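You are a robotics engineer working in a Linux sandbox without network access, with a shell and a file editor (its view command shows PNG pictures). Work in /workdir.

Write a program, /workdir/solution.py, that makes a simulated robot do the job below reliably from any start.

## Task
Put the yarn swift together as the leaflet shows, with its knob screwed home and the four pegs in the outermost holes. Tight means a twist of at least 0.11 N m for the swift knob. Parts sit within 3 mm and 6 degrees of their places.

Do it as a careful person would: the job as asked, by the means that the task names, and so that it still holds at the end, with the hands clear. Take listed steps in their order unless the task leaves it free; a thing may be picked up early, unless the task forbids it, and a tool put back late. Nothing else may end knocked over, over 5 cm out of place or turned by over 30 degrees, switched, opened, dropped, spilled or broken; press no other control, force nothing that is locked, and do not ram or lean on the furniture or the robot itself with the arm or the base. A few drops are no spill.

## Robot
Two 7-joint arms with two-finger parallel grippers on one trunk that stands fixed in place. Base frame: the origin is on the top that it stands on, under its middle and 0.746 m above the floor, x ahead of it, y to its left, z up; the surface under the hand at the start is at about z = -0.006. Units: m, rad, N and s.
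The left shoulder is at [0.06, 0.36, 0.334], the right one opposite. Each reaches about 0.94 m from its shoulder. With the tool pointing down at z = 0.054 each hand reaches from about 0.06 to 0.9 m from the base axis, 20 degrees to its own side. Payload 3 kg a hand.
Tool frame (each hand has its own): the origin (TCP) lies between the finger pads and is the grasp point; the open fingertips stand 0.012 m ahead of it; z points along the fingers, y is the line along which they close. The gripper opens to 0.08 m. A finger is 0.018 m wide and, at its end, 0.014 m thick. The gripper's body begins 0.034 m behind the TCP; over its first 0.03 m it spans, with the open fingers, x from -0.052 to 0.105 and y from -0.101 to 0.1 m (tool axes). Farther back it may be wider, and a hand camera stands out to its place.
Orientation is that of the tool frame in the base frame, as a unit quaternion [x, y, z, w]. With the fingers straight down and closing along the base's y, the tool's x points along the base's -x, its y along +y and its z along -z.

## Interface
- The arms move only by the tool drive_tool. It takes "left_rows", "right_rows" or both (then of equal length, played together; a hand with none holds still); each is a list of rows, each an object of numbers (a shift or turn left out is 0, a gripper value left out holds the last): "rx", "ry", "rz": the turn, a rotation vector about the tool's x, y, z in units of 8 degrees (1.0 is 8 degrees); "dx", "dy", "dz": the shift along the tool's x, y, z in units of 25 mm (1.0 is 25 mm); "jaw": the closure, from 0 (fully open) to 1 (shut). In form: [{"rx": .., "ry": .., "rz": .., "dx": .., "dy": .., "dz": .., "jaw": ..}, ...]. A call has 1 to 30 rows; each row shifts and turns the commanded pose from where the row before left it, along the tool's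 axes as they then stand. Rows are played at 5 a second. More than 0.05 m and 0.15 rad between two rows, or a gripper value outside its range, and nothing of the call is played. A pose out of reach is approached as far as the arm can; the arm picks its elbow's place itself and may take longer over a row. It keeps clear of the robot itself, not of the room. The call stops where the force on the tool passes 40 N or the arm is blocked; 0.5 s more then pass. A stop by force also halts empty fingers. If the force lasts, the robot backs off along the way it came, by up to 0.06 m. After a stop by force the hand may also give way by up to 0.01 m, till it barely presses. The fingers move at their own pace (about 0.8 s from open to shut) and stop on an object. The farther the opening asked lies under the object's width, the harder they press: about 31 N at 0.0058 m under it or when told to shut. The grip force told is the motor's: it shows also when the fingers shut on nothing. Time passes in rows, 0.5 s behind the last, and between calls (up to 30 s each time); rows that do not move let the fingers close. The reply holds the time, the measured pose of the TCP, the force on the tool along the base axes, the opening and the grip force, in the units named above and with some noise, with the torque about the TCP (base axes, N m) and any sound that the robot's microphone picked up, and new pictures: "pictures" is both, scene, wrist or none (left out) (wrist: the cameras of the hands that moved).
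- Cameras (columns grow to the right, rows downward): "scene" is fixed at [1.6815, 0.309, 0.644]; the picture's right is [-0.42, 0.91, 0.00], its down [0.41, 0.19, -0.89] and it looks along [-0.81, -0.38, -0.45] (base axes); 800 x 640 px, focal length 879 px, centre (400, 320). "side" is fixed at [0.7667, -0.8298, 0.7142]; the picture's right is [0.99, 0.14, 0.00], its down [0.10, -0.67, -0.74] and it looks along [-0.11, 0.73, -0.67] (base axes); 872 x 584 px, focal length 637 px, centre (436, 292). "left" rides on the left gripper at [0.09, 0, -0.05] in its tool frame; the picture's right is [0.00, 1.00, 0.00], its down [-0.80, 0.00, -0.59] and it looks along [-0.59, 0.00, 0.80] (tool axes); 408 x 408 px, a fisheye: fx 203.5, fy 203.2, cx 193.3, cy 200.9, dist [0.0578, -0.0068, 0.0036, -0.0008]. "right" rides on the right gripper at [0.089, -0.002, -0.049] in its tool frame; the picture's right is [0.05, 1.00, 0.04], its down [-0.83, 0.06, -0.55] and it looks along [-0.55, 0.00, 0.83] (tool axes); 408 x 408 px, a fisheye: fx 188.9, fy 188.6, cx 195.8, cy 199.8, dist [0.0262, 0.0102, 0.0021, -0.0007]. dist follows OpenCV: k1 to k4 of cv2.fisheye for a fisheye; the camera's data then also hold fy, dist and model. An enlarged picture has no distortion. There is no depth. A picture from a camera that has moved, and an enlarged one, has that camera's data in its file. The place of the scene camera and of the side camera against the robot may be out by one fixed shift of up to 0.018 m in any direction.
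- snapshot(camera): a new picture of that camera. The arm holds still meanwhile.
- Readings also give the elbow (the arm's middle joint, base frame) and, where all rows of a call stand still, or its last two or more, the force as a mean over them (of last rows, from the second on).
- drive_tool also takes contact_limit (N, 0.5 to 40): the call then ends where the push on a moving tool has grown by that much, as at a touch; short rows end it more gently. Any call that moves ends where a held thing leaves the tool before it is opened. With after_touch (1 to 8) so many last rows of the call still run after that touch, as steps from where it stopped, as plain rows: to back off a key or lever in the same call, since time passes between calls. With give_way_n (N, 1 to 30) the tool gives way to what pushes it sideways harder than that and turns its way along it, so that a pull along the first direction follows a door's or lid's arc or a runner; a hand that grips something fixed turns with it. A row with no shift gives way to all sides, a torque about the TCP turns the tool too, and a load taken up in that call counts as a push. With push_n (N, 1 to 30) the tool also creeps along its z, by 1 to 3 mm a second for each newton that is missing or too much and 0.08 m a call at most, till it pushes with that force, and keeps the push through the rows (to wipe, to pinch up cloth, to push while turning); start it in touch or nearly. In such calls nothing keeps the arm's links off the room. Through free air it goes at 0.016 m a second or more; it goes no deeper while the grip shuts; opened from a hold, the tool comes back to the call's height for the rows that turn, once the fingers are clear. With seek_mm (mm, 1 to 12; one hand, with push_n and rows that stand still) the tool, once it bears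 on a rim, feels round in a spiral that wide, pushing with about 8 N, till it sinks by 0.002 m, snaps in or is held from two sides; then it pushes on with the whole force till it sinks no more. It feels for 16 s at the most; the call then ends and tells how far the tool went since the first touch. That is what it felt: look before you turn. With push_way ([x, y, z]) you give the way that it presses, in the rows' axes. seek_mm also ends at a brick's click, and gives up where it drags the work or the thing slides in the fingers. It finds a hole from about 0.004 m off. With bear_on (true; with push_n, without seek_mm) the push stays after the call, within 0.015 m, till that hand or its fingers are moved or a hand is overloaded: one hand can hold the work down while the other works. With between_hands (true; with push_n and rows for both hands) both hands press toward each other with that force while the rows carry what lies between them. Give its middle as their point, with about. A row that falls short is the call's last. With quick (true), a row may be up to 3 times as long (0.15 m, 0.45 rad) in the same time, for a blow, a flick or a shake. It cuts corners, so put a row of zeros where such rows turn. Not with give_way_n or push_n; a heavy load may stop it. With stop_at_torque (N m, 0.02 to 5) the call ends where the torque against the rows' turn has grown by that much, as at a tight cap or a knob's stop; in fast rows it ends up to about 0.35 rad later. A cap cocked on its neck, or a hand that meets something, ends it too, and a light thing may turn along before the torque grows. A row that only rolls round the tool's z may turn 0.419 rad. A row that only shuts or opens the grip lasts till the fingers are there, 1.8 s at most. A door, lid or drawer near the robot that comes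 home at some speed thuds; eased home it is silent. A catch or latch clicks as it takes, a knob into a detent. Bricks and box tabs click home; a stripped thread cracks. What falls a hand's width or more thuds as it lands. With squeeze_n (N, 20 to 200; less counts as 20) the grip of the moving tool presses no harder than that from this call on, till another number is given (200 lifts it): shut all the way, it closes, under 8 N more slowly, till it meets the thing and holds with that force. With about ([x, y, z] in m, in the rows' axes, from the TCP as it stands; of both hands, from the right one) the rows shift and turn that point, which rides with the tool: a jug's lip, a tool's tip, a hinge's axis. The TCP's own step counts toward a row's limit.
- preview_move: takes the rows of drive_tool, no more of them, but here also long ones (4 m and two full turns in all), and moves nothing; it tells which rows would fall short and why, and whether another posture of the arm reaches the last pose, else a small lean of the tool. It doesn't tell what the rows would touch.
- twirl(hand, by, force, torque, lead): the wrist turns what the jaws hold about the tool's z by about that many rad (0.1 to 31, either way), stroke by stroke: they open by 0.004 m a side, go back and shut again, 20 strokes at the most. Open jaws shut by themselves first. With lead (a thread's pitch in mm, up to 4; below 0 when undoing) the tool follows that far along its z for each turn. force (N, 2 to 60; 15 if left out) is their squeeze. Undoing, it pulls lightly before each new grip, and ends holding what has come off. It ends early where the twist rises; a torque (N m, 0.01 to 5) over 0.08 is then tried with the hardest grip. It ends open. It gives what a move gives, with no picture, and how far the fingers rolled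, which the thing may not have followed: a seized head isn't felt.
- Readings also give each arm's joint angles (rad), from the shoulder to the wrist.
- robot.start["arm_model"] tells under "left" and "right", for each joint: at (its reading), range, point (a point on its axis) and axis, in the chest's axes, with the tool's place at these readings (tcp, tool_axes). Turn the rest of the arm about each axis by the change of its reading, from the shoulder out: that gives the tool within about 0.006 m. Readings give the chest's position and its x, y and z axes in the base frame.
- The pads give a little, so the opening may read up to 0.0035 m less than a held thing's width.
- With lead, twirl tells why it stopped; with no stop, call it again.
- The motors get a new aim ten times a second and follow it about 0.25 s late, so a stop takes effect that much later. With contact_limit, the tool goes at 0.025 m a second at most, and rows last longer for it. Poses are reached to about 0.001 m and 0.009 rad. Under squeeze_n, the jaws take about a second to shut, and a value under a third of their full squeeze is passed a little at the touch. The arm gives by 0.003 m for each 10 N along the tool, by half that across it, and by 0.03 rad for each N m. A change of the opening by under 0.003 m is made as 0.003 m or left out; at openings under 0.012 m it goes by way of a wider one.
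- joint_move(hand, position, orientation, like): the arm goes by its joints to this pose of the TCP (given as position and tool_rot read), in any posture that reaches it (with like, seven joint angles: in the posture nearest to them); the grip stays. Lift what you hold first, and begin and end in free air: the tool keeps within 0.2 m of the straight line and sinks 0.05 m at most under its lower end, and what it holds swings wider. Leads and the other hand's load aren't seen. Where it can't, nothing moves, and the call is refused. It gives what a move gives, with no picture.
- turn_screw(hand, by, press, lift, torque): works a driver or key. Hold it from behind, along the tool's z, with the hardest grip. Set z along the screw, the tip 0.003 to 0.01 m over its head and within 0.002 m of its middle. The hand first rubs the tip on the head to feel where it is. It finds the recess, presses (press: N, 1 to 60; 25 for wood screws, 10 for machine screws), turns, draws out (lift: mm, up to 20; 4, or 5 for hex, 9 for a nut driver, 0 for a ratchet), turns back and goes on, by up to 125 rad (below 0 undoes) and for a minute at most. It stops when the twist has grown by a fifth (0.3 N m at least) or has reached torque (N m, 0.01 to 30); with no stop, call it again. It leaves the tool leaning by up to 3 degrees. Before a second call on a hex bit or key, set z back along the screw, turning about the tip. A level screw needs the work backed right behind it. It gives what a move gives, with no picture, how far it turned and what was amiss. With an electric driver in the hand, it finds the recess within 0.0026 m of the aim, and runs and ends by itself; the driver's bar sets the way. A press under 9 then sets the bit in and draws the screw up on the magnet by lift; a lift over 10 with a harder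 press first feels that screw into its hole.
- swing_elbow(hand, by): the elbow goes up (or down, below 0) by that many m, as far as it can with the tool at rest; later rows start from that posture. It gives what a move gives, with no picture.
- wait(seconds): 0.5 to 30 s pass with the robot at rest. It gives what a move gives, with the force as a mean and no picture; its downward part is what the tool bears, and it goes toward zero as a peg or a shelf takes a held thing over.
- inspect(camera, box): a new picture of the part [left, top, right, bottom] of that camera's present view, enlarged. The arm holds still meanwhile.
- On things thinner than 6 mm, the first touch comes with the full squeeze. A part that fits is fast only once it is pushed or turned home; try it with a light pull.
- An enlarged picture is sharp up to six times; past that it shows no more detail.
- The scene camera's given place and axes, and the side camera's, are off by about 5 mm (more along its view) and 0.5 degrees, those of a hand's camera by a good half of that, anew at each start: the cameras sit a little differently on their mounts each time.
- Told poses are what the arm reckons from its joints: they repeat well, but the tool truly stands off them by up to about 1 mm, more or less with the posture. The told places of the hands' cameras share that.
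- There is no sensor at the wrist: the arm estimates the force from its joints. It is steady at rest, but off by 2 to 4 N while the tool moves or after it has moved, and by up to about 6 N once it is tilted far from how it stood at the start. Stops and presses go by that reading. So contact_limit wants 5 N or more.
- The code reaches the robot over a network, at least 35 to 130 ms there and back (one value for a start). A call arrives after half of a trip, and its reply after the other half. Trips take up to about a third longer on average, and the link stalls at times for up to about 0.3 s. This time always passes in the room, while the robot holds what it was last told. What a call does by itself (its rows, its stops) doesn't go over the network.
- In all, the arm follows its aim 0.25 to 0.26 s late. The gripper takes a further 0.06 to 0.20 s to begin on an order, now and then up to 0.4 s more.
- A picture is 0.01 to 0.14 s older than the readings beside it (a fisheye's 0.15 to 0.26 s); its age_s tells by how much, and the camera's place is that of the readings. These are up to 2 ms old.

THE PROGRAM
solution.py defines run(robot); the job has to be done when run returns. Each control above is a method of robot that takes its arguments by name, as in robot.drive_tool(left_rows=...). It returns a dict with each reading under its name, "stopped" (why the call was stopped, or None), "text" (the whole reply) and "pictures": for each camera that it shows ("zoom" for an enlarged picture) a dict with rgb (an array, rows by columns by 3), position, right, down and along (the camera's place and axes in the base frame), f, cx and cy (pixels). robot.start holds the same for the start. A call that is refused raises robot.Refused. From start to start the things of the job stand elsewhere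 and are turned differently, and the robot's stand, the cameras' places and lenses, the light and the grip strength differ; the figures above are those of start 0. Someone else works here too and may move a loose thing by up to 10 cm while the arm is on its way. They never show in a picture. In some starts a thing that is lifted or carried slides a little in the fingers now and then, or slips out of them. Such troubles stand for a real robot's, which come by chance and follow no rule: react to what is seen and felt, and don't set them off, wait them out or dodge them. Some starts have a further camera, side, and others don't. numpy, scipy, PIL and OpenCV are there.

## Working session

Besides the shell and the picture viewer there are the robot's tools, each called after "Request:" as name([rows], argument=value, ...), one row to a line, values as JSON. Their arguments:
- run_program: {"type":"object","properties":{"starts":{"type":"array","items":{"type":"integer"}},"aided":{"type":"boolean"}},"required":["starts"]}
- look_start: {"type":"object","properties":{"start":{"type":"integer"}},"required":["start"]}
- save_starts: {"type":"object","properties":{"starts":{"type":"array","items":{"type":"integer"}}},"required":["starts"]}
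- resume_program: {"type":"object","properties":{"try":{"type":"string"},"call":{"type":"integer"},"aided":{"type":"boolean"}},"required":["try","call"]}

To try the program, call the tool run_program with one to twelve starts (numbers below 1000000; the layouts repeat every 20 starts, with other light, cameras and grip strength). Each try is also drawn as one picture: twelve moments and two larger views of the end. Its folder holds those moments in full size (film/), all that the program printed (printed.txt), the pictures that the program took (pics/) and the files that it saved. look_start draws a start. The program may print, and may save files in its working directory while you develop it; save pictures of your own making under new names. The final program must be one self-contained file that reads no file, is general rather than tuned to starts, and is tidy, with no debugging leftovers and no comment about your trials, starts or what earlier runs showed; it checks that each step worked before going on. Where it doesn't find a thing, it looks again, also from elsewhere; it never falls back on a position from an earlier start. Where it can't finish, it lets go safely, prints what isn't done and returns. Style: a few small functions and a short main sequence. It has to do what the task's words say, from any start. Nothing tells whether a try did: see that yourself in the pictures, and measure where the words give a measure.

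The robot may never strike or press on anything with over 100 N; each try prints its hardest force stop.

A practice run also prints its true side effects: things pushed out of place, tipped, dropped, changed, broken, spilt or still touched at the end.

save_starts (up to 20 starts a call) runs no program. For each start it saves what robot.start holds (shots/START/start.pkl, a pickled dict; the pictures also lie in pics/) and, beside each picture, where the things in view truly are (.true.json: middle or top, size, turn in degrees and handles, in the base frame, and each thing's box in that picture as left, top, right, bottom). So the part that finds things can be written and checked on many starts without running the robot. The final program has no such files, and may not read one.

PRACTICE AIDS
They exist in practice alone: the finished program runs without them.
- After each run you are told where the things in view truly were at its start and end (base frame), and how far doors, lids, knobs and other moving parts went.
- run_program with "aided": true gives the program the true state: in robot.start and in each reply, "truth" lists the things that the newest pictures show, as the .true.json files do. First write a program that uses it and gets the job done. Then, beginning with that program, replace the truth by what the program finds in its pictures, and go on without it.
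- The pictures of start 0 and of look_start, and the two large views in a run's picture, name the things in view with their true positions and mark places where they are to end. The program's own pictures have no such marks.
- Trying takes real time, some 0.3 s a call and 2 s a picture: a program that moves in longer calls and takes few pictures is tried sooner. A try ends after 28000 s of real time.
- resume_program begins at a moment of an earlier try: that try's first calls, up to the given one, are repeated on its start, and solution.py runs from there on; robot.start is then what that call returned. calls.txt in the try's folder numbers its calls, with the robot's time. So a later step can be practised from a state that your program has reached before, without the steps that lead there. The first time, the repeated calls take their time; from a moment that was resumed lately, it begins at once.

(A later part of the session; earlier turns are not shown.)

```bash
cd /workdir && ls && wc -l src/*.py && cat src/10_geometry.py src/20_parts.py src/30_vision.py
```

```text
base0.py
big.py
build.py
cal3.pkl
dev_dims.py
e1.py
e2.py
e3.py
e4.py
e5.py
e6.py
ed.py
g.sh
geom_old.py
kin0.py
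layouts.pkl
lib.py
mont.py
o1.txt
o2.txt
par.sh
pics
pv.py
runs
shots
solution.py
src
src_025
start0
t1.py
t10.py
t11.py
t12.py
t13.py
t14.py
t15.py
t16.py
t17.py
t18.py
t2.py
t3.py
t4.py
t5.py
t6.py
t7.py
t8.py
t9.py
tail_dev.py
tail_land.py
tail_log.py
tail_mech.py
tail_survey.py
tail_x.py
truth.py
v
  227 src/10_geometry.py
   99 src/20_parts.py
  163 src/30_vision.py
  195 src/40_hand.py
  157 src/50_bench.py
  129 src/60_search.py
  183 src/65_look.py
  209 src/70_plan.py
  276 src/80_moves.py
  176 src/90_job.py
 1814 total
"""Assemble the yarn swift: feet, spacer, arms, ring, knob and four pegs.

Every part is found by fitting its edges to pictures of the hand cameras, is measured
again in the fingers, is lowered into place by touch and is then checked by sight.
"""
import itertools
from collections import namedtuple
from contextlib import suppress

import cv2
import numpy as np
from numpy.linalg import inv, norm
from scipy import fft, ndimage
from scipy.spatial import KDTree
from scipy.spatial.transform import Rotation

MM = 0.001
DEG = np.pi / 180
X, Y, Z = np.eye(3)
RANDOM = np.random.default_rng(0)


# ---------------------------------------------------------------- poses (4 x 4 matrices)

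def shift(vector):
    pose = np.eye(4)
    pose[:3, 3] = vector
    return pose


def turn(rotvec):
    pose = np.eye(4)
    pose[:3, :3] = cv2.Rodrigues(np.asarray(rotvec, float))[0]
    return pose


def turn_about(point, rotvec):
    return shift(point) @ turn(rotvec) @ shift(-np.asarray(point))


def above(pose, height):
    return shift(height * Z) @ pose


def distance(pose, other):
    return norm(pose[:3, 3] - other[:3, 3])


def rotvec_of(pose):
    return Rotation.from_matrix(pose[:3, :3]).as_rotvec()


def apply(pose, points):
    return np.asarray(points) @ pose[:3, :3].T + pose[:3, 3]


def unit(vectors):
    return vectors / (norm(vectors, axis=-1, keepdims=True) + 1e-12)


def swing(start, end):
    """The shortest rotation vector that takes one direction to another."""
    axis = np.cross(start, end)
    return unit(axis) * np.arctan2(norm(axis), np.dot(start, end))


def heading(vector):
    return np.arctan2(vector[1], vector[0])


def wrap(angle, period=2 * np.pi):
    return (angle + period / 2) % period - period / 2


# ---------------------------------------------------------------- shapes

def edge_rows(points, tangents, faces_a, faces_b, sharp):
    """Edge samples: point, tangent, the normals of both faces and whether it is a crease."""
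    columns = [np.broadcast_to(c, points.shape) for c in (points, tangents, faces_a, faces_b)]
    return np.column_stack(columns + [np.full(len(points), sharp)])


def line_edges(start, end, facing, count):
    points = np.linspace(start, end, count)
    return edge_rows(points, unit(points[1] - points[0]), facing, facing, True)


def box_edges(low, high):
    corners, axes = np.array([low, high], float), np.eye(3)
    for along, i, j in itertools.product(range(3), (0, 1), (0, 1)):
        a, b = (along + 1) % 3, (along + 2) % 3
        length = high[along] - low[along]
        count = int(1.7 * np.sqrt(length)) + 1
        steps = low[along] + length * (np.arange(count) + 0.5) / count
        points = np.outer(steps, axes[along]) + corners[i, a] * axes[a] + corners[j, b] * axes[b]
        yield edge_rows(points, axes[along], (2 * i - 1) * axes[a], (2 * j - 1) * axes[b], True)


def spokes(count, phase=0.0):
    angles = 2 * np.pi * (np.arange(count) + phase) / count
    return np.outer(np.cos(angles), X) + np.outer(np.sin(angles), Y)


def hole_edges(x, z, radius, facing):
    out = spokes(20)
    return edge_rows(x * X + z * Z + radius * out, np.cross(Z, out), facing * Z, facing * Z, True)


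def turned_edges(profile, sides, crease):
    """Edges of a body turned about z; the profile lists (radius, height) from below."""
    corner, facet = spokes(sides, -0.5), spokes(sides)
    flat = np.cos(np.pi / sides)
    below = np.broadcast_to(-Z, facet.shape)
    for (r, z), (r_next, z_next) in zip(profile, [*profile[1:], (0, profile[-1][1])]):
        above = unit((z_next - z) * facet + (r - r_next) * flat * Z)
        rim, rim_next = r * corner + z * Z, r_next * corner + z_next * Z
        sharp = above[0] @ below[0] < np.cos(crease)
        for share in (np.arange(48 // sides) + 0.5) / (48 // sides):
            points = rim + share * (np.roll(rim, -1, 0) - rim)
            yield edge_rows(points, np.cross(Z, facet), below, above, sharp)
        count = int(np.ceil(2.3 * np.sqrt(z_next - z)))
        for share in (np.arange(count) + 0.5) / max(count, 1):
            points = rim + share * (rim_next - rim)
            yield edge_rows(points, unit(rim_next - rim), np.roll(above, 1, 0), above, False)
        below = above


def box_distance(points, boxes):
    """Distance from each point to the nearest of the boxes."""
    beyond = np.maximum(boxes[:, None, 0] - points, points - boxes[:, None, 1]).clip(0)
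    return np.sqrt(np.einsum("bpk,bpk->bp", beyond, beyond).min(0, initial=np.inf))


def box_lattice(low, high, spacing):
    """Points all through a box, at most that far apart."""
    steps = [np.linspace(a, b, int((b - a) / spacing) + 2) for a, b in zip(low, high)]
    return np.stack(np.meshgrid(*steps), -1).reshape(-1, 3)


class Solid:
    """Boxes (low and high corner) and a turned profile, in mm."""

    def __init__(self, boxes=(), profile=()):
        self.boxes, self.profile = np.reshape(boxes, (-1, 2, 3)), np.reshape(profile, (-1, 2))

    def hides(self, points, eye, margin):
        """Whether the solid, grown by the margin, lies between each point and the eye."""
        rays = unit(eye - points) + 1e-9
        hidden = np.zeros(len(points), bool)

        def crossing(low, high):
            a, b = (low - margin - points) / rays, (high + margin - points) / rays
            return (np.minimum(a, b).max(1).clip(0),
                    np.minimum(np.maximum(a, b).min(1), norm(eye - points, axis=1)))

        for box in self.boxes:
            hidden |= np.less(*crossing(*box))
        if len(self.profile):
            radii, heights = self.profile.T
            side = radii.max() * (X + Y)
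            near, far = crossing(heights[0] * Z - side, heights[-1] * Z + side)
            met = near < far
            depths = np.linspace(near[met], far[met], 24)[..., None]
            x, y, z = np.moveaxis(points[met] + depths * rays[met], -1, 0)
            hidden[met] |= (np.hypot(x, y) < np.interp(z, heights, radii) + margin).any(0)
        return hidden


class Shape(Solid):
    """A solid with the edges that it shows, the mouths of its holes among them."""

    def __init__(self, boxes=(), profile=(), holes=(), lines=(), sides=48, crease=40 * DEG):
        super().__init__(boxes, [(r * np.cos(np.pi / sides), z) for r, z in profile])
        rows = [edge for box in boxes for edge in box_edges(*box)] + list(lines)
        rows += turned_edges(profile, sides, crease) if profile else []
        rows = np.vstack(rows)
        for side in (0.2, -0.2):
            beside = rows[:, :3] + side * (rows[:, 6:9] - rows[:, 9:12])
            rows = rows[box_distance(beside, self.boxes) > 0]
        rows = np.vstack([rows] + [hole_edges(*hole) for hole in holes])
        self.points, self.tangents, self.faces_a, self.faces_b = np.hsplit(rows[:, :12], 4)
        self.sharp = rows[:, 12] > 0
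        self.bounds = np.array([self.points.min(0), self.points.max(0)])
        self.size = norm(self.bounds[1] - self.bounds[0])
        thinned = self.points[np.unique(self.points // 5, axis=0, return_index=True)[1]]
        self.cloud = np.vstack([thinned] + [box_lattice(*box, self.size / 28) for box in boxes])


class Part:
    """A thing of some kind and size at a pose in the base frame."""

    def __init__(self, kind, pose, scale=1.0):
        self.kind, self.shape, self.pose, self.scale = kind, kind.shape, pose, scale

    def at(self, pose):
        return Part(self.kind, pose, self.scale)

    def point(self, local):
        return apply(self.pose, np.asarray(local) * self.scale * MM)

    def local(self, points):
        return (points - self.pose[:3, 3]) @ self.axes / (self.scale * MM)

    @property
    def axes(self):
        return self.pose[:3, :3]

    @property
    def centre(self):
        return self.point(self.shape.bounds.mean(0))

    @property
    def cloud(self):
        return self.point(self.shape.cloud)

    def hides(self, points, eye, margin):
        return self.shape.hides(self.local(points), self.local(eye), margin)

    def outline(self, eye, others=()):
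        """Indices of the edge samples that show as lines when seen from the eye."""
        shape = self.shape
        rays = unit(self.local(eye) - shape.points)
        a, b = (rays * shape.faces_a).sum(1), (rays * shape.faces_b).sum(1)
        seen = np.flatnonzero(np.where(shape.sharp, np.maximum(a, b) > 0.1, a * b < 0))
        for part, margin in [(self, -0.15)] + [(other, 0.3) for other in others]:
            seen = seen[~part.hides(self.point(shape.points[seen]), eye, margin)]
        return seen


# ---------------------------------------------------------------- the kit (mm at full size)

# period: the turn about z that leaves it alike (0: round); marks: (x, z, radius) of the
# spots that are enlarged to measure it; width and grips: the width between the fingers and
# the (x, z, cost) of grasp points; seat: its height in the swift; ledges: the heights above its
# seat at which it meets the spindle, a lap or a hole.
Kind = namedtuple("Kind", "name shape period marks width grips seat ledges",
                  defaults=(2 * np.pi, (), 0, (), 0, ()))
USUAL_SIZE = 0.965
BEVEL = 0.08
SPINDLE_TOP = 101.4
KNOB_HOME = 91.5
OUTER_HOLE = 150


def lapped_bar(length, width, height, notch_up):
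    """The three boxes of a bar with a half lap in its middle."""
    end, side, top, lap = length / 2 - BEVEL, width / 2 - BEVEL, height - BEVEL, width / 2 + 0.65
    low, high = (0, height / 2 - 0.25) if notch_up else (height / 2 + 0.25, top)
    return [((-end, -side, 0), (-lap, side, top)), ((lap, -side, 0), (end, side, top)),
            ((-lap, -side, low), (lap, side, high))]


def bar_grips(places, height):
    return [(side * x, height + 3 * high, (x / 80) ** 2 + 1.5 * high)
            for x in places for side in (-1, 1) for high in (0, 1)]


def swift_arm(name, notch_up):
    holes = [(x, z, 4.8, facing) for x in (-OUTER_HOLE, -110, 110, OUTER_HOLE)
             for z, facing in ((18, 1), (0, -1))]
    holes += [(0, 8.8, 4.8, 1), (0, 0, 4.8, -1)] if notch_up else [(0, 18, 4.8, 1), (0, 9.2, 4.8, -1)]
    return Kind(name, Shape(lapped_bar(330, 30, 18, notch_up), holes=holes), np.pi,
                [(0, 12, 36), (-125, 12, 48), (125, 12, 48)], 30, bar_grips((32, 50, 70, 90, 130), 15.5),
                64, [SPINDLE_TOP - 64] if notch_up else [SPINDLE_TOP - 73, 18, 9])


FOOT = Kind("spindle foot",
            Shape(lapped_bar(220, 36, 24, True), [(4, 12), (4, SPINDLE_TOP - 1.8), (3, SPINDLE_TOP)]),
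            np.pi, [(0, 96, 16), (0, 20, 100)])
CROSS = Kind("cross foot",
             Shape(lapped_bar(220, 36, 24, False), holes=[(0, 24, 4.75, 1), (0, 12.2, 4.75, -1)]),
             np.pi, [(0, 18, 38), (-95, 18, 38), (95, 18, 38)], 36,
             bar_grips((30, 64, 70, 85), 19), 0, [SPINDLE_TOP - 12, 24, 12])
SPACER = Kind("spacer",
              Shape(profile=[(20, 0), (20, 10), (15, 14), (15, 26), (20, 30), (20, 40)],
                    holes=[(0, 40, 4.5, 1), (0, 0, 4.5, -1)]),
              0, [(0, 22, 32)], 40, [(0, 43, 0), (0, 35, 1)], 24, [SPINDLE_TOP - 24])
LOWER_ARM = swift_arm("lower arm", True)
UPPER_ARM = swift_arm("upper arm", False)
RING = Kind("ring", Shape(profile=[(16, 0), (16, 8)], holes=[(0, 8, 4.5, 1), (0, 0, 4.5, -1)]),
            0, [(0, 4, 24)], 32, [(0, 14.5, 0), (0, 16, 1.5)], 82, [SPINDLE_TOP - 82])
KNOB = Kind("knob",
            Shape(profile=[(12, 0), (12, 4), (17, 7), (17, 16), (16, 20), (3, 22.5)],
                  holes=[(0, 0, 4.2, -1)], sides=12, crease=12 * DEG),
            30 * DEG, [(0, 12, 27)], 33, [(0, 18, 0), (0, 21, 1.5)], SPINDLE_TOP - 1.7)
PEG = Kind("peg",
           Shape(profile=[(3, 0), (4.4, 2.4), (4.4, 16), (8, 16), (8, 20), (7, 24), (7, 82),
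                          (9, 87), (9, 93), (5, 98)]),
           0, [(0, 52, 56), (0, 14, 22)], 14, [(0, 71, 0), (0, 60, 0.5), (0, 76, 0.7), (0, 35, 3)],
           66, [16])
RACK = Kind("peg rack", Shape([((-92.5, -15, 0), (92.5, 15, 18))]), np.pi)
BOARD = Kind("board", Shape([((-400, -160, -8), (400, 160, 0))]))
LEAFLET = Kind("leaflet", Shape([((-210, 0, 3), (210, 3, 302))]))
LEAFLET_LEAN = 30 * DEG
RACK_ON_BOARD = np.array([267.5, 115, 0])
STACK = (FOOT, CROSS, SPACER, LOWER_ARM, UPPER_ARM, RING, KNOB)
ARMS = (LOWER_ARM, UPPER_ARM)
BARS = (FOOT, CROSS, *ARMS)


# ---------------------------------------------------------------- the hand (mm, tool frame)

FINGER_CORNER = np.array([9, 0, 12]) * MM
CAMERA_BOXES = [((68, -25, -95), (120, 25, -36)), ((30, -12, -115), (90, 12, -62))]


def hand_boxes(gap):
    """The hand without its camera, with the fingers that far apart."""
    y = gap / MM / 2
    finger = np.array([((-9, y, -7), (9, y + 14, 12)), ((-11, y + 4, -22), (11, y + 21, -7)),
                       ((-11, y + 10, -36), (11, y + 27, -22))])
    body = [((-25, -101, -60), (25, 101, -35)), ((-32, -104, -115), (32, 104, -60)),
            ((-52, -18, -88), (-25, 18, -42)), ((-70, -50, -150), (50, 85, -115)),
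            ((-50, -50, -290), (50, 50, -150))]
    return np.concatenate([finger, np.sort(finger * [1, -1, 1], axis=1), body])


def pad_edges():
    """The edges of the black pads of the open fingers, as their camera sees them."""
    near_top, near_end, far_top = np.array([(9, 49.4, -5.2), (9, 49.4, 10.05), (-8.6, 48, -5.2)])
    lines = [(near_top, near_end)] + [(c, c - 7 * Y) for c in (near_top, near_end, far_top)]
    for (start, end), mirror in itertools.product(lines, ([1, 1, 1], [1, -1, 1])):
        yield line_edges(start * mirror, end * mirror, X, 14)[2:-2]


PADS = Kind("finger pads", Shape(lines=pad_edges()))


# ---------------------------------------------------------------- pictures and edge fitting

def camera_pose(picture):
    pose = shift(picture["position"])
    axes = np.column_stack([picture["right"], picture["down"], picture["along"]])
    pose[:3, :3] = Rotation.from_matrix(axes).as_matrix()
    return pose


def project(picture, camera, points):
    """Pixels of points in a picture taken from that pose, and which of them lie in it."""
    x, y, z = np.moveaxis((points - camera[:3, 3]) @ camera[:3, :3], -1, 0)
    if picture.get("model") == "fisheye":
        radius = np.hypot(x, y) + 1e-9
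        angle = np.arctan2(radius, z)
        gain = angle * np.polyval([*picture["dist"][::-1], 1], angle ** 2) / radius
        ahead = angle < 0.98
    else:
        gain, ahead = 1 / np.maximum(z, 1e-3), z > 0.01
    u = picture["f"] * gain * x + picture["cx"]
    v = picture.get("fy", picture["f"]) * gain * y + picture["cy"]
    rows, columns = picture["rgb"].shape[:2]
    inside = ahead & (u > 3) & (u < columns - 4) & (v > 3) & (v < rows - 4)
    return np.stack([u, v], -1), inside


class View:
    """A picture, the tool pose and camera mount that it was taken with, and what hid the view."""

    def __init__(self, picture, tool, mount, blockers=()):
        self.picture, self.tool, self.mount, self.blockers = picture, tool, mount, list(blockers)
        self.camera = tool @ mount
        self.image = cv2.GaussianBlur(picture["rgb"].astype(np.float32), (0, 0), 0.7)

    def colours(self, grid, camera=None):
        """The colours at a two-dimensional array of points, and which are in the picture."""
        pixels, inside = project(self.picture, self.camera if camera is None else camera, grid)
        return cv2.remap(self.image, pixels.astype(np.float32), None, cv2.INTER_LINEAR,
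                         borderMode=cv2.BORDER_REPLICATE), inside


Edges = namedtuple("Edges", "points across pixel offsets strengths")
Fit = namedtuple("Fit", "part support correction")


def find_edges(part, view, camera, others, span):
    """Search the picture across each visible edge sample; offsets are in m at the part."""
    eye = camera[:3, 3]
    seen = part.outline(eye, [*others, *view.blockers])
    seen = seen[project(view.picture, camera, part.point(part.shape.points[seen]))[1]]
    if len(seen) < 6:
        return None
    points = part.point(part.shape.points[seen])
    rays = unit(points - eye)
    across = unit(np.cross(rays, part.shape.tangents[seen] @ part.axes.T))
    ends = project(view.picture, camera, np.stack([points, points + MM * across]))[0]
    pixel = MM / norm(ends[1] - ends[0], axis=1, keepdims=True)
    step = np.maximum(span / 20, 0.6 * pixel)
    offsets = step * np.arange(-22, 23)
    line = points[:, None] + offsets[..., None] * across[:, None]
    aside = (np.cross(across, rays) * np.maximum(2 * pixel, step))[:, None]
    left, middle, right = (view.colours(line + side * aside, camera)[0] for side in (-1, 0, 1))
    colour = (left + middle + right) / 3
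    change = norm(colour[:, 2:] - colour[:, :-2], axis=2)
    before, here, after = change[:, :-2], change[:, 1:-1], change[:, 2:]
    peak = (here > before) & (here >= after)
    between = peak * 0.5 * (before - after) / np.minimum(before + after - 2 * here, -1e-6)
    slant = norm(left - right, axis=2)[:, 2:-2]
    contrast = (here - 0.5 * slant).clip(0) / (norm(colour[:, 2:-2], axis=2) + 40)
    strengths = peak * contrast ** 2 / (contrast ** 2 + 0.03 ** 2)
    best = np.argsort(-strengths, axis=1)[:, :5]
    return Edges(points, across, pixel, np.take_along_axis(offsets[:, 2:-2] + between * step, best, 1),
                 np.take_along_axis(strengths, best, 1))


def best_of_scatter(score, spread, rounds=5, count=200):
    """Maximise a score of many trials at once by sampling ever closer round the best."""
    best = np.zeros(len(spread))
    for _ in range(rounds):
        trials = np.vstack([best, best + spread * RANDOM.normal(size=(count, len(spread)))])
        elite = trials[np.argsort(-score(trials))[:count // 12]]
        best, spread = elite[0], 0.8 * elite.std(0)
    return best


def rough_step(slopes, edges, spread, width):
    """The change of pose that lays most edge samples on edges, by a wide search."""
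    def score(trials):
        moves = (slopes @ trials.T).astype(np.float32)
        miss = (edges.offsets.T[..., None].astype(np.float32) - moves) / np.float32(width)
        return (edges.strengths.T[..., None].astype(np.float32) / (1 + miss * miss)).max(0).sum(0)

    return best_of_scatter(score, spread)


def fine_step(slopes, edges, state, slack, step, span):
    """Weighted least squares onto the nearest edges, held back by the slack."""
    for share in (0.3, 0.25, 0.2, 0.15, 0.15):
        width = np.maximum(share * span, edges.pixel)
        miss = (edges.offsets - (slopes @ step)[:, None]) / width
        pulls = edges.strengths * np.exp(-0.5 * miss ** 2)
        total = pulls.sum(1) + 1e-9
        weights = 0.2 * total / (total + 0.3) / width[:, 0] ** 2
        step = np.linalg.solve((slopes.T * weights) @ slopes + np.diag(slack ** -2),
                               slopes.T @ (weights * (pulls * edges.offsets).sum(1) / total)
                               - state / slack ** 2)
    return step


def fit(part, views, others=(), shifts=4 * MM, turns=6 * DEG, stretch=0.0, mount=(0, 0)):
    """Fit a part's edges to pictures; its support is the share of them that were found.

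    The part may shift, turn and stretch, and the camera's mount shift and turn, by about the
    amounts given. Each posture of the arm is allowed a small error of its own.
    """
    views = [view for view in views if project(view.picture, view.camera, part.cloud)[1].any()]
    if not views:
        return Fit(part, 0.0, np.eye(4))
    postures = np.unique([next(i for i, other in enumerate(views)
                               if abs(other.tool - view.tool).max() < 0.004) for view in views],
                         return_inverse=True)[1]
    slack = 1e-9 + np.r_[shifts * np.ones(3), turns * np.array([1, 1, part.kind.period > 0]), stretch,
                         np.repeat(mount, 3), np.full(3 * postures.max() + 3, 0.3 * MM * (postures.max() > 0))]
    state, span = np.zeros(len(slack)), 2.5 * max(np.max(shifts), mount[0])
    while True:
        pose = shift(state[:3]) @ turn_about(part.centre, part.axes @ state[3:6]) @ part.pose
        moved = Part(part.kind, pose, part.scale * (1 + state[6]))
        correction = shift(state[7:10]) @ turn(state[10:13])
        slopes, found = [], []
        for view, posture in zip(views, postures):
            camera = shift(state[13:].reshape(-1, 3)[posture]) @ view.tool @ correction @ view.mount
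            edges = find_edges(moved, view, camera, others, span)
            if edges:
                found.append(edges)
                slopes.append(edge_slopes(moved, view, edges, np.eye(postures.max() + 1)[posture]))
        if not found:
            return Fit(part, 0.0, np.eye(4))
        slopes, edges = np.vstack(slopes), Edges(*map(np.vstack, zip(*found)))
        if span < max(0.5 * MM, 2 * np.median(edges.pixel)):
            met = (abs(edges.offsets) < 0.9 * edges.pixel + 0.15 * MM) & (edges.strengths > 0.2)
            return Fit(moved, met.any(1).sum() / (len(met) + 5), correction)
        step = np.zeros(len(slack))
        if span > 3 * MM:
            spread = np.minimum(slack, 0.25 * span / (slopes.std(0) + 1e-9))
            some = slice(None, None, len(slopes) // 250 + 1)
            step = rough_step(slopes[some], Edges(*(e[some] for e in edges)), spread, span / 6)
        state = state + fine_step(slopes, edges, state, slack, step, span)
        span *= 0.6


def best_fit(fits):
    return max(fits, key=lambda found: found.support)


def edge_slopes(part, view, edges, posture):
    """How far each edge sample moves across itself for a change of each unknown of a fit."""
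    points, across, axes = edges.points, edges.across, view.tool[:3, :3]
    return np.column_stack([across, np.cross(points - part.centre, across) @ part.axes,
                            ((points - part.pose[:3, 3]) * across).sum(1), -across @ axes,
                            -np.cross(points - view.tool[:3, 3], across) @ axes,
                            -np.kron(posture, across)])
```

```bash
cd /workdir && cat src/40_hand.py src/50_bench.py
```

```text
# ---------------------------------------------------------------- the arms

class Trouble(Exception):
    """A step did not go as planned."""


POINT_DOWN = turn(np.pi * Y)
OPEN = 0.08
ROW_KEYS = ("dx", "dy", "dz", "rx", "ry", "rz")


class Kinematics:
    """One arm's joints, from the model that the robot tells."""

    def __init__(self, model, chest):
        self.zero, self.limits = np.array(model["at"]), np.array(model["range"])
        self.points, self.axes = np.add(model["point"], chest), unit(np.array(model["axis"]))
        self.tool = shift(np.add(model["tcp"], chest))
        self.tool[:3, :3] = Rotation.from_matrix(np.transpose(model["tool_axes"])).as_matrix()
        self.parking = self.points[0] * [1, 1.5, 0] + [0.31, 0, 0.38]

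    def forward(self, joints):
        """The tool's pose and every joint's point and axis."""
        pose, points, axes = np.eye(4), [], []
        for point, axis, angle in zip(self.points, self.axes, joints - self.zero):
            points.append(apply(pose, point))
            axes.append(pose[:3, :3] @ axis)
            pose = pose @ turn_about(point, axis * angle)
        return pose @ self.tool, np.array(points), np.array(axes)

    def skeleton(self, joints):
        """Points along the links, and along the motor that stands out to the left of the wrist."""
        _, points, axes = self.forward(joints)
        motor = points[5] + 0.065 * np.sign(self.axes[5, 1]) * axes[5]
        line = np.vstack([points[1:6], motor, points[3]])
        return np.linspace(line[:-1], line[1:], 10).reshape(-1, 3)

    def to_wrist(self, tool):
        return tool[:3, 3] - 0.207 * tool[:3, 2] - self.points[0]

    def may_reach(self, goal):
        to_other_hand = self.parking * [1, -1, 1] - goal[:3, 3]
        return norm(self.to_wrist(goal)) < 0.81 and norm(to_other_hand[:2]) > 0.24

    def solve(self, goal):
        """Joint angles with the elbow up and well inside all limits, or None."""
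        if not self.may_reach(goal):
            return None
        joints = np.array([heading(self.to_wrist(goal)) * self.axes[0, 2], 0.4, 0, 1.8, 0, 0.95, 0])
        twist = rotvec_of(inv(self.forward(joints)[0]) @ goal)[2]
        joints[6] = twist * (self.axes[6] @ self.tool[:3, 2])
        for _ in range(14):
            pose, points, axes = self.forward(joints)
            miss = np.r_[goal[:3, 3] - pose[:3, 3], rotvec_of(goal @ inv(pose))]
            if norm(miss) < 1e-4:
                middle = self.limits[6].mean()
                joints[6] = middle + wrap(joints[6] - middle)
                return joints if self.room(joints) > 0 else None
            slopes = np.c_[np.cross(axes, pose[:3, 3] - points), axes].T
            slopes[:, 2] = 0
            step = slopes.T @ np.linalg.solve(slopes @ slopes.T + 1e-5 * np.eye(6), miss)
            joints = joints + step * min(1, 0.5 / abs(step).max())
        return None

    def room(self, joints):
        """How far the arm is from a joint limit, a straight elbow or a straight wrist."""
        to_limit = np.minimum(joints - self.limits[:, 0], self.limits[:, 1] - joints).min()
        return min(to_limit - 0.04, joints[3] - 0.62, joints[5] - 0.1)


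class Hand:
    """One arm with its gripper and camera."""

    def __init__(self, robot, side):
        self.robot, self.side, self.reply = robot, side, robot.start
        self.arm = Kinematics(robot.start["arm_model"][side], robot.start["chest position"])
        self.shoulder = self.arm.points[0]
        self.lens = robot.start["pictures"][side]
        self.mount = inv(self.tool) @ camera_pose(self.lens)
        self.told_mount = self.mount
        self.aim = self.tool
        self.load = self.grip = self.source = None

    def reading(self, name):
        return np.array(self.reply[f"{self.side}_{name}"])

    @property
    def tool(self):
        pose = shift(self.reading("position"))
        pose[:3, :3] = Rotation.from_quat(self.reading("tool_rot")).as_matrix()
        return pose

    @property
    def gap(self):
        return float(self.reading("finger_gap"))

    def play(self, rows, **options):
        self.reply = self.robot.drive_tool(**{self.side + "_rows": rows}, **options)
        if self.reply["stopped"]:
            self.aim = self.tool
        return not self.reply["stopped"]

    def follow(self, poses, **options):
        """Go through poses, one to a row; False if the tool did not get to the last."""
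        rows = []
        for pose in poses:
            way = inv(self.aim) @ pose
            step, twist = (way[:3, 3] / MM).round(1), (rotvec_of(way) / DEG).round(1)
            rows.append(dict(zip(ROW_KEYS, np.r_[step / 25, twist / 8].tolist())))
            self.aim = self.aim @ shift(step * MM) @ turn(twist * DEG)
        played = all(self.play(rows[i:i + 30], **options) for i in range(0, len(rows), 30))
        if played and distance(self.tool, self.aim) < 6 * MM:
            return True
        self.aim = self.tool
        return False

    def drive(self, goal, speed=0.12, wiggle=0.0, **options):
        """Go straight to a pose, wiggling sideways by about that much on the way."""
        way, twist = goal[:3, 3] - self.aim[:3, 3], rotvec_of(inv(self.aim) @ goal)
        count = int(max(norm(way) * 5 / speed, norm(twist) / 0.1)) + 1
        sideways = RANDOM.uniform(-wiggle, wiggle, (count - 1, 3)) * [1, 1, 0]
        poses = [shift(way * row / count + aside) @ self.aim @ turn(twist * row / count)
                 for row, aside in enumerate(sideways, 1)]
        return self.follow(poses + [goal], **options)

    def twirl(self, angle):
        """Run a knob down its thread with a light grip; True once it has met its seat."""
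        self.reply = self.robot.twirl(hand=self.side, by=angle, lead=1.2, force=8, torque=0.06)
        self.aim = self.tool
        return bool(self.reply["stopped"])

    def jump(self, goal, splits=2):
        """Go to a pose by the joints, in halves if the swing is too wide for one move."""
        joints = self.arm.solve(goal)
        if joints is None:
            raise Trouble(f"the {self.side} hand does not reach there")
        try:
            self.reply = self.robot.joint_move(
                hand=self.side, position=goal[:3, 3].tolist(), like=joints.tolist(),
                orientation=Rotation.from_matrix(goal[:3, :3]).as_quat().tolist())
        except self.robot.Refused as refusal:
            if not splits:
                raise Trouble(f"a move was refused ({refusal})") from None
            self.jump(self.arm.forward((self.reading("joint angles") + joints) / 2)[0], splits - 1)
            return self.jump(goal, splits - 1)
        self.aim = self.tool if self.reply["stopped"] else goal
        if self.reply["stopped"]:
            raise Trouble(f"a move was stopped: {self.reply['stopped']}")

    def set_gap(self, gap):
        self.play([{"jaw": float(np.clip(1 - gap / OPEN, 0, 1))}])

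    def rest(self):
        """Stand still for long enough that the next picture shows the arm at rest."""
        self.reply = self.robot.wait(seconds=0.5)
        if self.load:
            self.load.pose = self.tool @ inv(self.grip)

    def sees(self, point):
        return bool(project(self.lens, self.tool @ self.mount, point)[1])

    def look(self, point=None, radius=None):
        """A picture enlarged round a point, or the whole picture."""
        if point is None:
            picture = self.robot.snapshot(camera=self.side)["pictures"][self.side]
        else:
            camera = self.tool @ self.mount
            size = self.lens["rgb"].shape[0]
            middle = project(self.lens, camera, point)[0].clip(10, size - 10)
            half = max(size / 12, self.lens["f"] * np.arctan2(radius, norm(point - camera[:3, 3])))
            box = np.r_[middle - half, middle + half].clip(0, size)
            picture = self.robot.inspect(camera=self.side, box=box.tolist())["pictures"]["zoom"]
        tool = camera_pose(picture) @ inv(self.told_mount)
        blockers = [Part(Kind("hand", Solid(hand_boxes(self.gap))), tool)]
        return View(picture, tool, self.mount, blockers)

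    def look_at(self, part, margin=0.0):
        """Enlarged pictures of the nearest two of a part's marks that are in view."""
        marks = [(part.point([x, 0, z]), radius * MM + margin) for x, z, radius in part.kind.marks]
        marks.sort(key=lambda mark: (not self.sees(mark[0]), norm(mark[0] - self.tool[:3, 3])))
        return [self.look(*mark) for mark in marks[:2]]

    def calibrate_on_pads(self):
        """Correct the camera's told place by where it sees the open fingers."""
        views = [self.look(apply(self.tool, side * 0.046 * Y), 0.026) for side in (-1, 1)]
        fits = []
        for offset in itertools.product((-4 * MM, 0, 4 * MM), repeat=3):
            mount = shift(offset) @ self.told_mount
            found = fit(Part(PADS, views[0].tool), [View(v.picture, v.tool, mount) for v in views],
                        shifts=0, turns=0, mount=(2.5 * MM, 0.1 * DEG))
            fits.append((found.support, found.correction @ mount))
        support, self.mount = max(fits, key=lambda pair: pair[0])
        return support > 0.65


# ---------------------------------------------------------------- the bench and the ways over it

CORNERS = np.array(list(itertools.product((0, 1), repeat=3)))
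LIFT = 0.11


class Obstacles:
    """Things that the hands and their loads have to keep clear of."""

    def __init__(self, board, things):
        self.board = board
        self.cloud = np.vstack([board.pose[:3, 3] - Z] + [thing.cloud for thing in things])
        self.tree = KDTree(self.cloud)

    def floor(self, points):
        """The height of the board or of the table under each point."""
        beside = (abs(self.board.local(points)[..., :2]) > BOARD.shape.bounds[1, :2] + 3).any(-1)
        return self.board.pose[2, 3] + beside * BOARD.shape.bounds[0, 2] * self.board.scale * MM

    def room(self, pose, boxes):
        """How far boxes (mm) at a pose are from all things; zero if they reach the floor."""
        corners = apply(pose, MM * (boxes[:, :1] + CORNERS * (boxes[:, 1:] - boxes[:, :1])))
        if (corners[..., 2] < self.floor(corners) + 0.8 * MM).any():
            return 0.0
        points = apply(inv(pose), self.cloud) / MM
        near = ((points > boxes.min((0, 1)) - 60) & (points < boxes.max((0, 1)) + 60)).all(1)
        return box_distance(points[near], boxes).min(initial=60) * MM

    def hand_room(self, tool, gap):
        return self.room(tool, np.concatenate([hand_boxes(gap), CAMERA_BOXES]))

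    def part_room(self, part):
        return self.room(part.pose, part.shape.bounds[None] * part.scale)

    def lift_rooms(self, part):
        return [self.part_room(part.at(above(part.pose, height))) for height in np.arange(0.003, LIFT, 0.024)]

    def covers(self, part):
        """Whether a part that lies free would strike something when it is lifted."""
        rooms = self.lift_rooms(part)
        return rooms[0] > 0 and min(rooms) < min(3 * MM, 0.7 * rooms[0])

    def laden_room(self, hand, tool):
        load = [self.part_room(hand.load.at(tool @ inv(hand.grip)))] if hand.load else []
        return min([self.hand_room(tool, hand.gap)] + load)

    def arm_room(self, arm, joints):
        return self.tree.query(arm.skeleton(joints))[0].min() - 0.055


class Bench:
    """Both hands, and what is known of the things in front of them."""

    def __init__(self, robot):
        self.robot = robot
        self.hands = [Hand(robot, side) for side in ("right", "left")]
        self.board = Part(BOARD, np.eye(4))
        self.things, self.swift, self.tight = [], [], False

    @property
    def due(self):
        """The kind of part that is to be mounted next."""
        return (*STACK[len(self.swift):], PEG)[0]

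    def others(self, *parts):
        return [thing for thing in self.things if thing not in parts]

    def mounted(self, *kinds):
        return [part for part in self.swift if part.kind in kinds]

    def loose(self, *kinds):
        return [part for part in self.others(*self.swift) if part.kind in kinds]

    def next_parts(self):
        """What is held, or else the loose parts of the kind that is due."""
        return [hand.load for hand in self.hands if hand.load] or self.loose(self.due)

    def obstacles(self, *ignored):
        return Obstacles(self.board, self.others(*ignored))

    def holder(self, part):
        return next((hand for hand in self.hands if hand.load is part), None)

    def forget(self, part):
        self.things = self.others(part)
        self.swift = [other for other in self.swift if other is not part]

    def nearest_hand(self, point):
        return min(self.hands, key=lambda hand: norm(point - hand.shoulder))

    def travel(self, hand, goal):
        """Bring a hand and its load to a pose, after the other hand has made way."""
        for other in self.hands:
            if other is not hand:
                self.park(other)
        self.fly(hand, goal)

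    def park(self, hand):
        if norm(hand.aim[:3, 3] - hand.arm.parking) > 0.02:
            self.fly(hand, shift(hand.arm.parking) @ POINT_DOWN)

    def fly(self, hand, goal):
        """Go to a pose by the lowest of several ways that is clear."""
        obstacles = self.obstacles(hand.load)
        for height in (0, 0.17, 0.22, 0.27, 0.33, 0.39, 0.45):
            stops = [raised(hand, pose, height) for pose in (hand.aim, goal) if pose[2, 3] < height - 0.02]
            if way_is_clear(hand, stops + [goal], obstacles):
                for stop in stops + [goal]:
                    hand.jump(stop)
                return
        raise Trouble(f"there is no clear way for the {hand.side} hand")


def raised(hand, pose, height):
    """The pose lifted to a height, and drawn in or turned until it is within reach."""
    pose = above(pose, height - pose[2, 3])
    inward = unit((hand.shoulder - pose[:3, 3]) * [1, 1, 0])
    stops = (shift(inward * 0.02 * step) @ pose @ turn(spin * Z)
             for step in range(10) for spin in (0, 0.2, -0.2))
    return next((stop for stop in stops if hand.arm.solve(stop) is not None), pose)


def way_is_clear(hand, stops, obstacles):
    """Whether arm, hand and load keep their distance while the joints go through the stops."""
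    def room(joints):
        return min(obstacles.laden_room(hand, hand.arm.forward(joints)[0]),
                   obstacles.arm_room(hand.arm, joints))

    postures = [hand.reading("joint angles")] + [hand.arm.solve(stop) for stop in stops]
    if any(joints is None for joints in postures):
        return False
    for start, end in zip(postures, postures[1:]):
        rooms = np.array([room(joints) for joints in
                          np.linspace(start, end, int(abs(end - start).max() / 0.05) + 4)])
        growth = 3 * MM * np.arange(len(rooms))
        needed = np.minimum(0.7 * rooms[0] + growth, 0.7 * rooms[-1] + growth[::-1])
        if (rooms < np.minimum(needed, 35 * MM)).any():
            return False
    return True


def go_to_view(bench, hand, point, height, spin=0.0):
    """Bring a hand that high over a point, with its camera looking down at it on a slant."""
    facing = shift(point + height * Z) @ turn((heading(point - hand.shoulder) + spin) * Z)
    wanted = facing @ shift((0.07 - 0.4 * height) * X) @ POINT_DOWN
    outward = unit((point - hand.shoulder) * [1, 1, 0])
    obstacles = bench.obstacles(hand.load)
    for offset in sorted(np.arange(-0.3, 0.2, 0.02), key=abs):
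        tool = shift(offset * outward) @ wanted
        if hand.arm.solve(tool) is not None and obstacles.laden_room(hand, tool) > 0.025:
            bench.travel(hand, tool)
            if not hand.load and hand.gap < 0.9 * OPEN:
                hand.set_gap(OPEN)
            return hand.rest()
    raise Trouble(f"the {hand.side} camera cannot get there")
```

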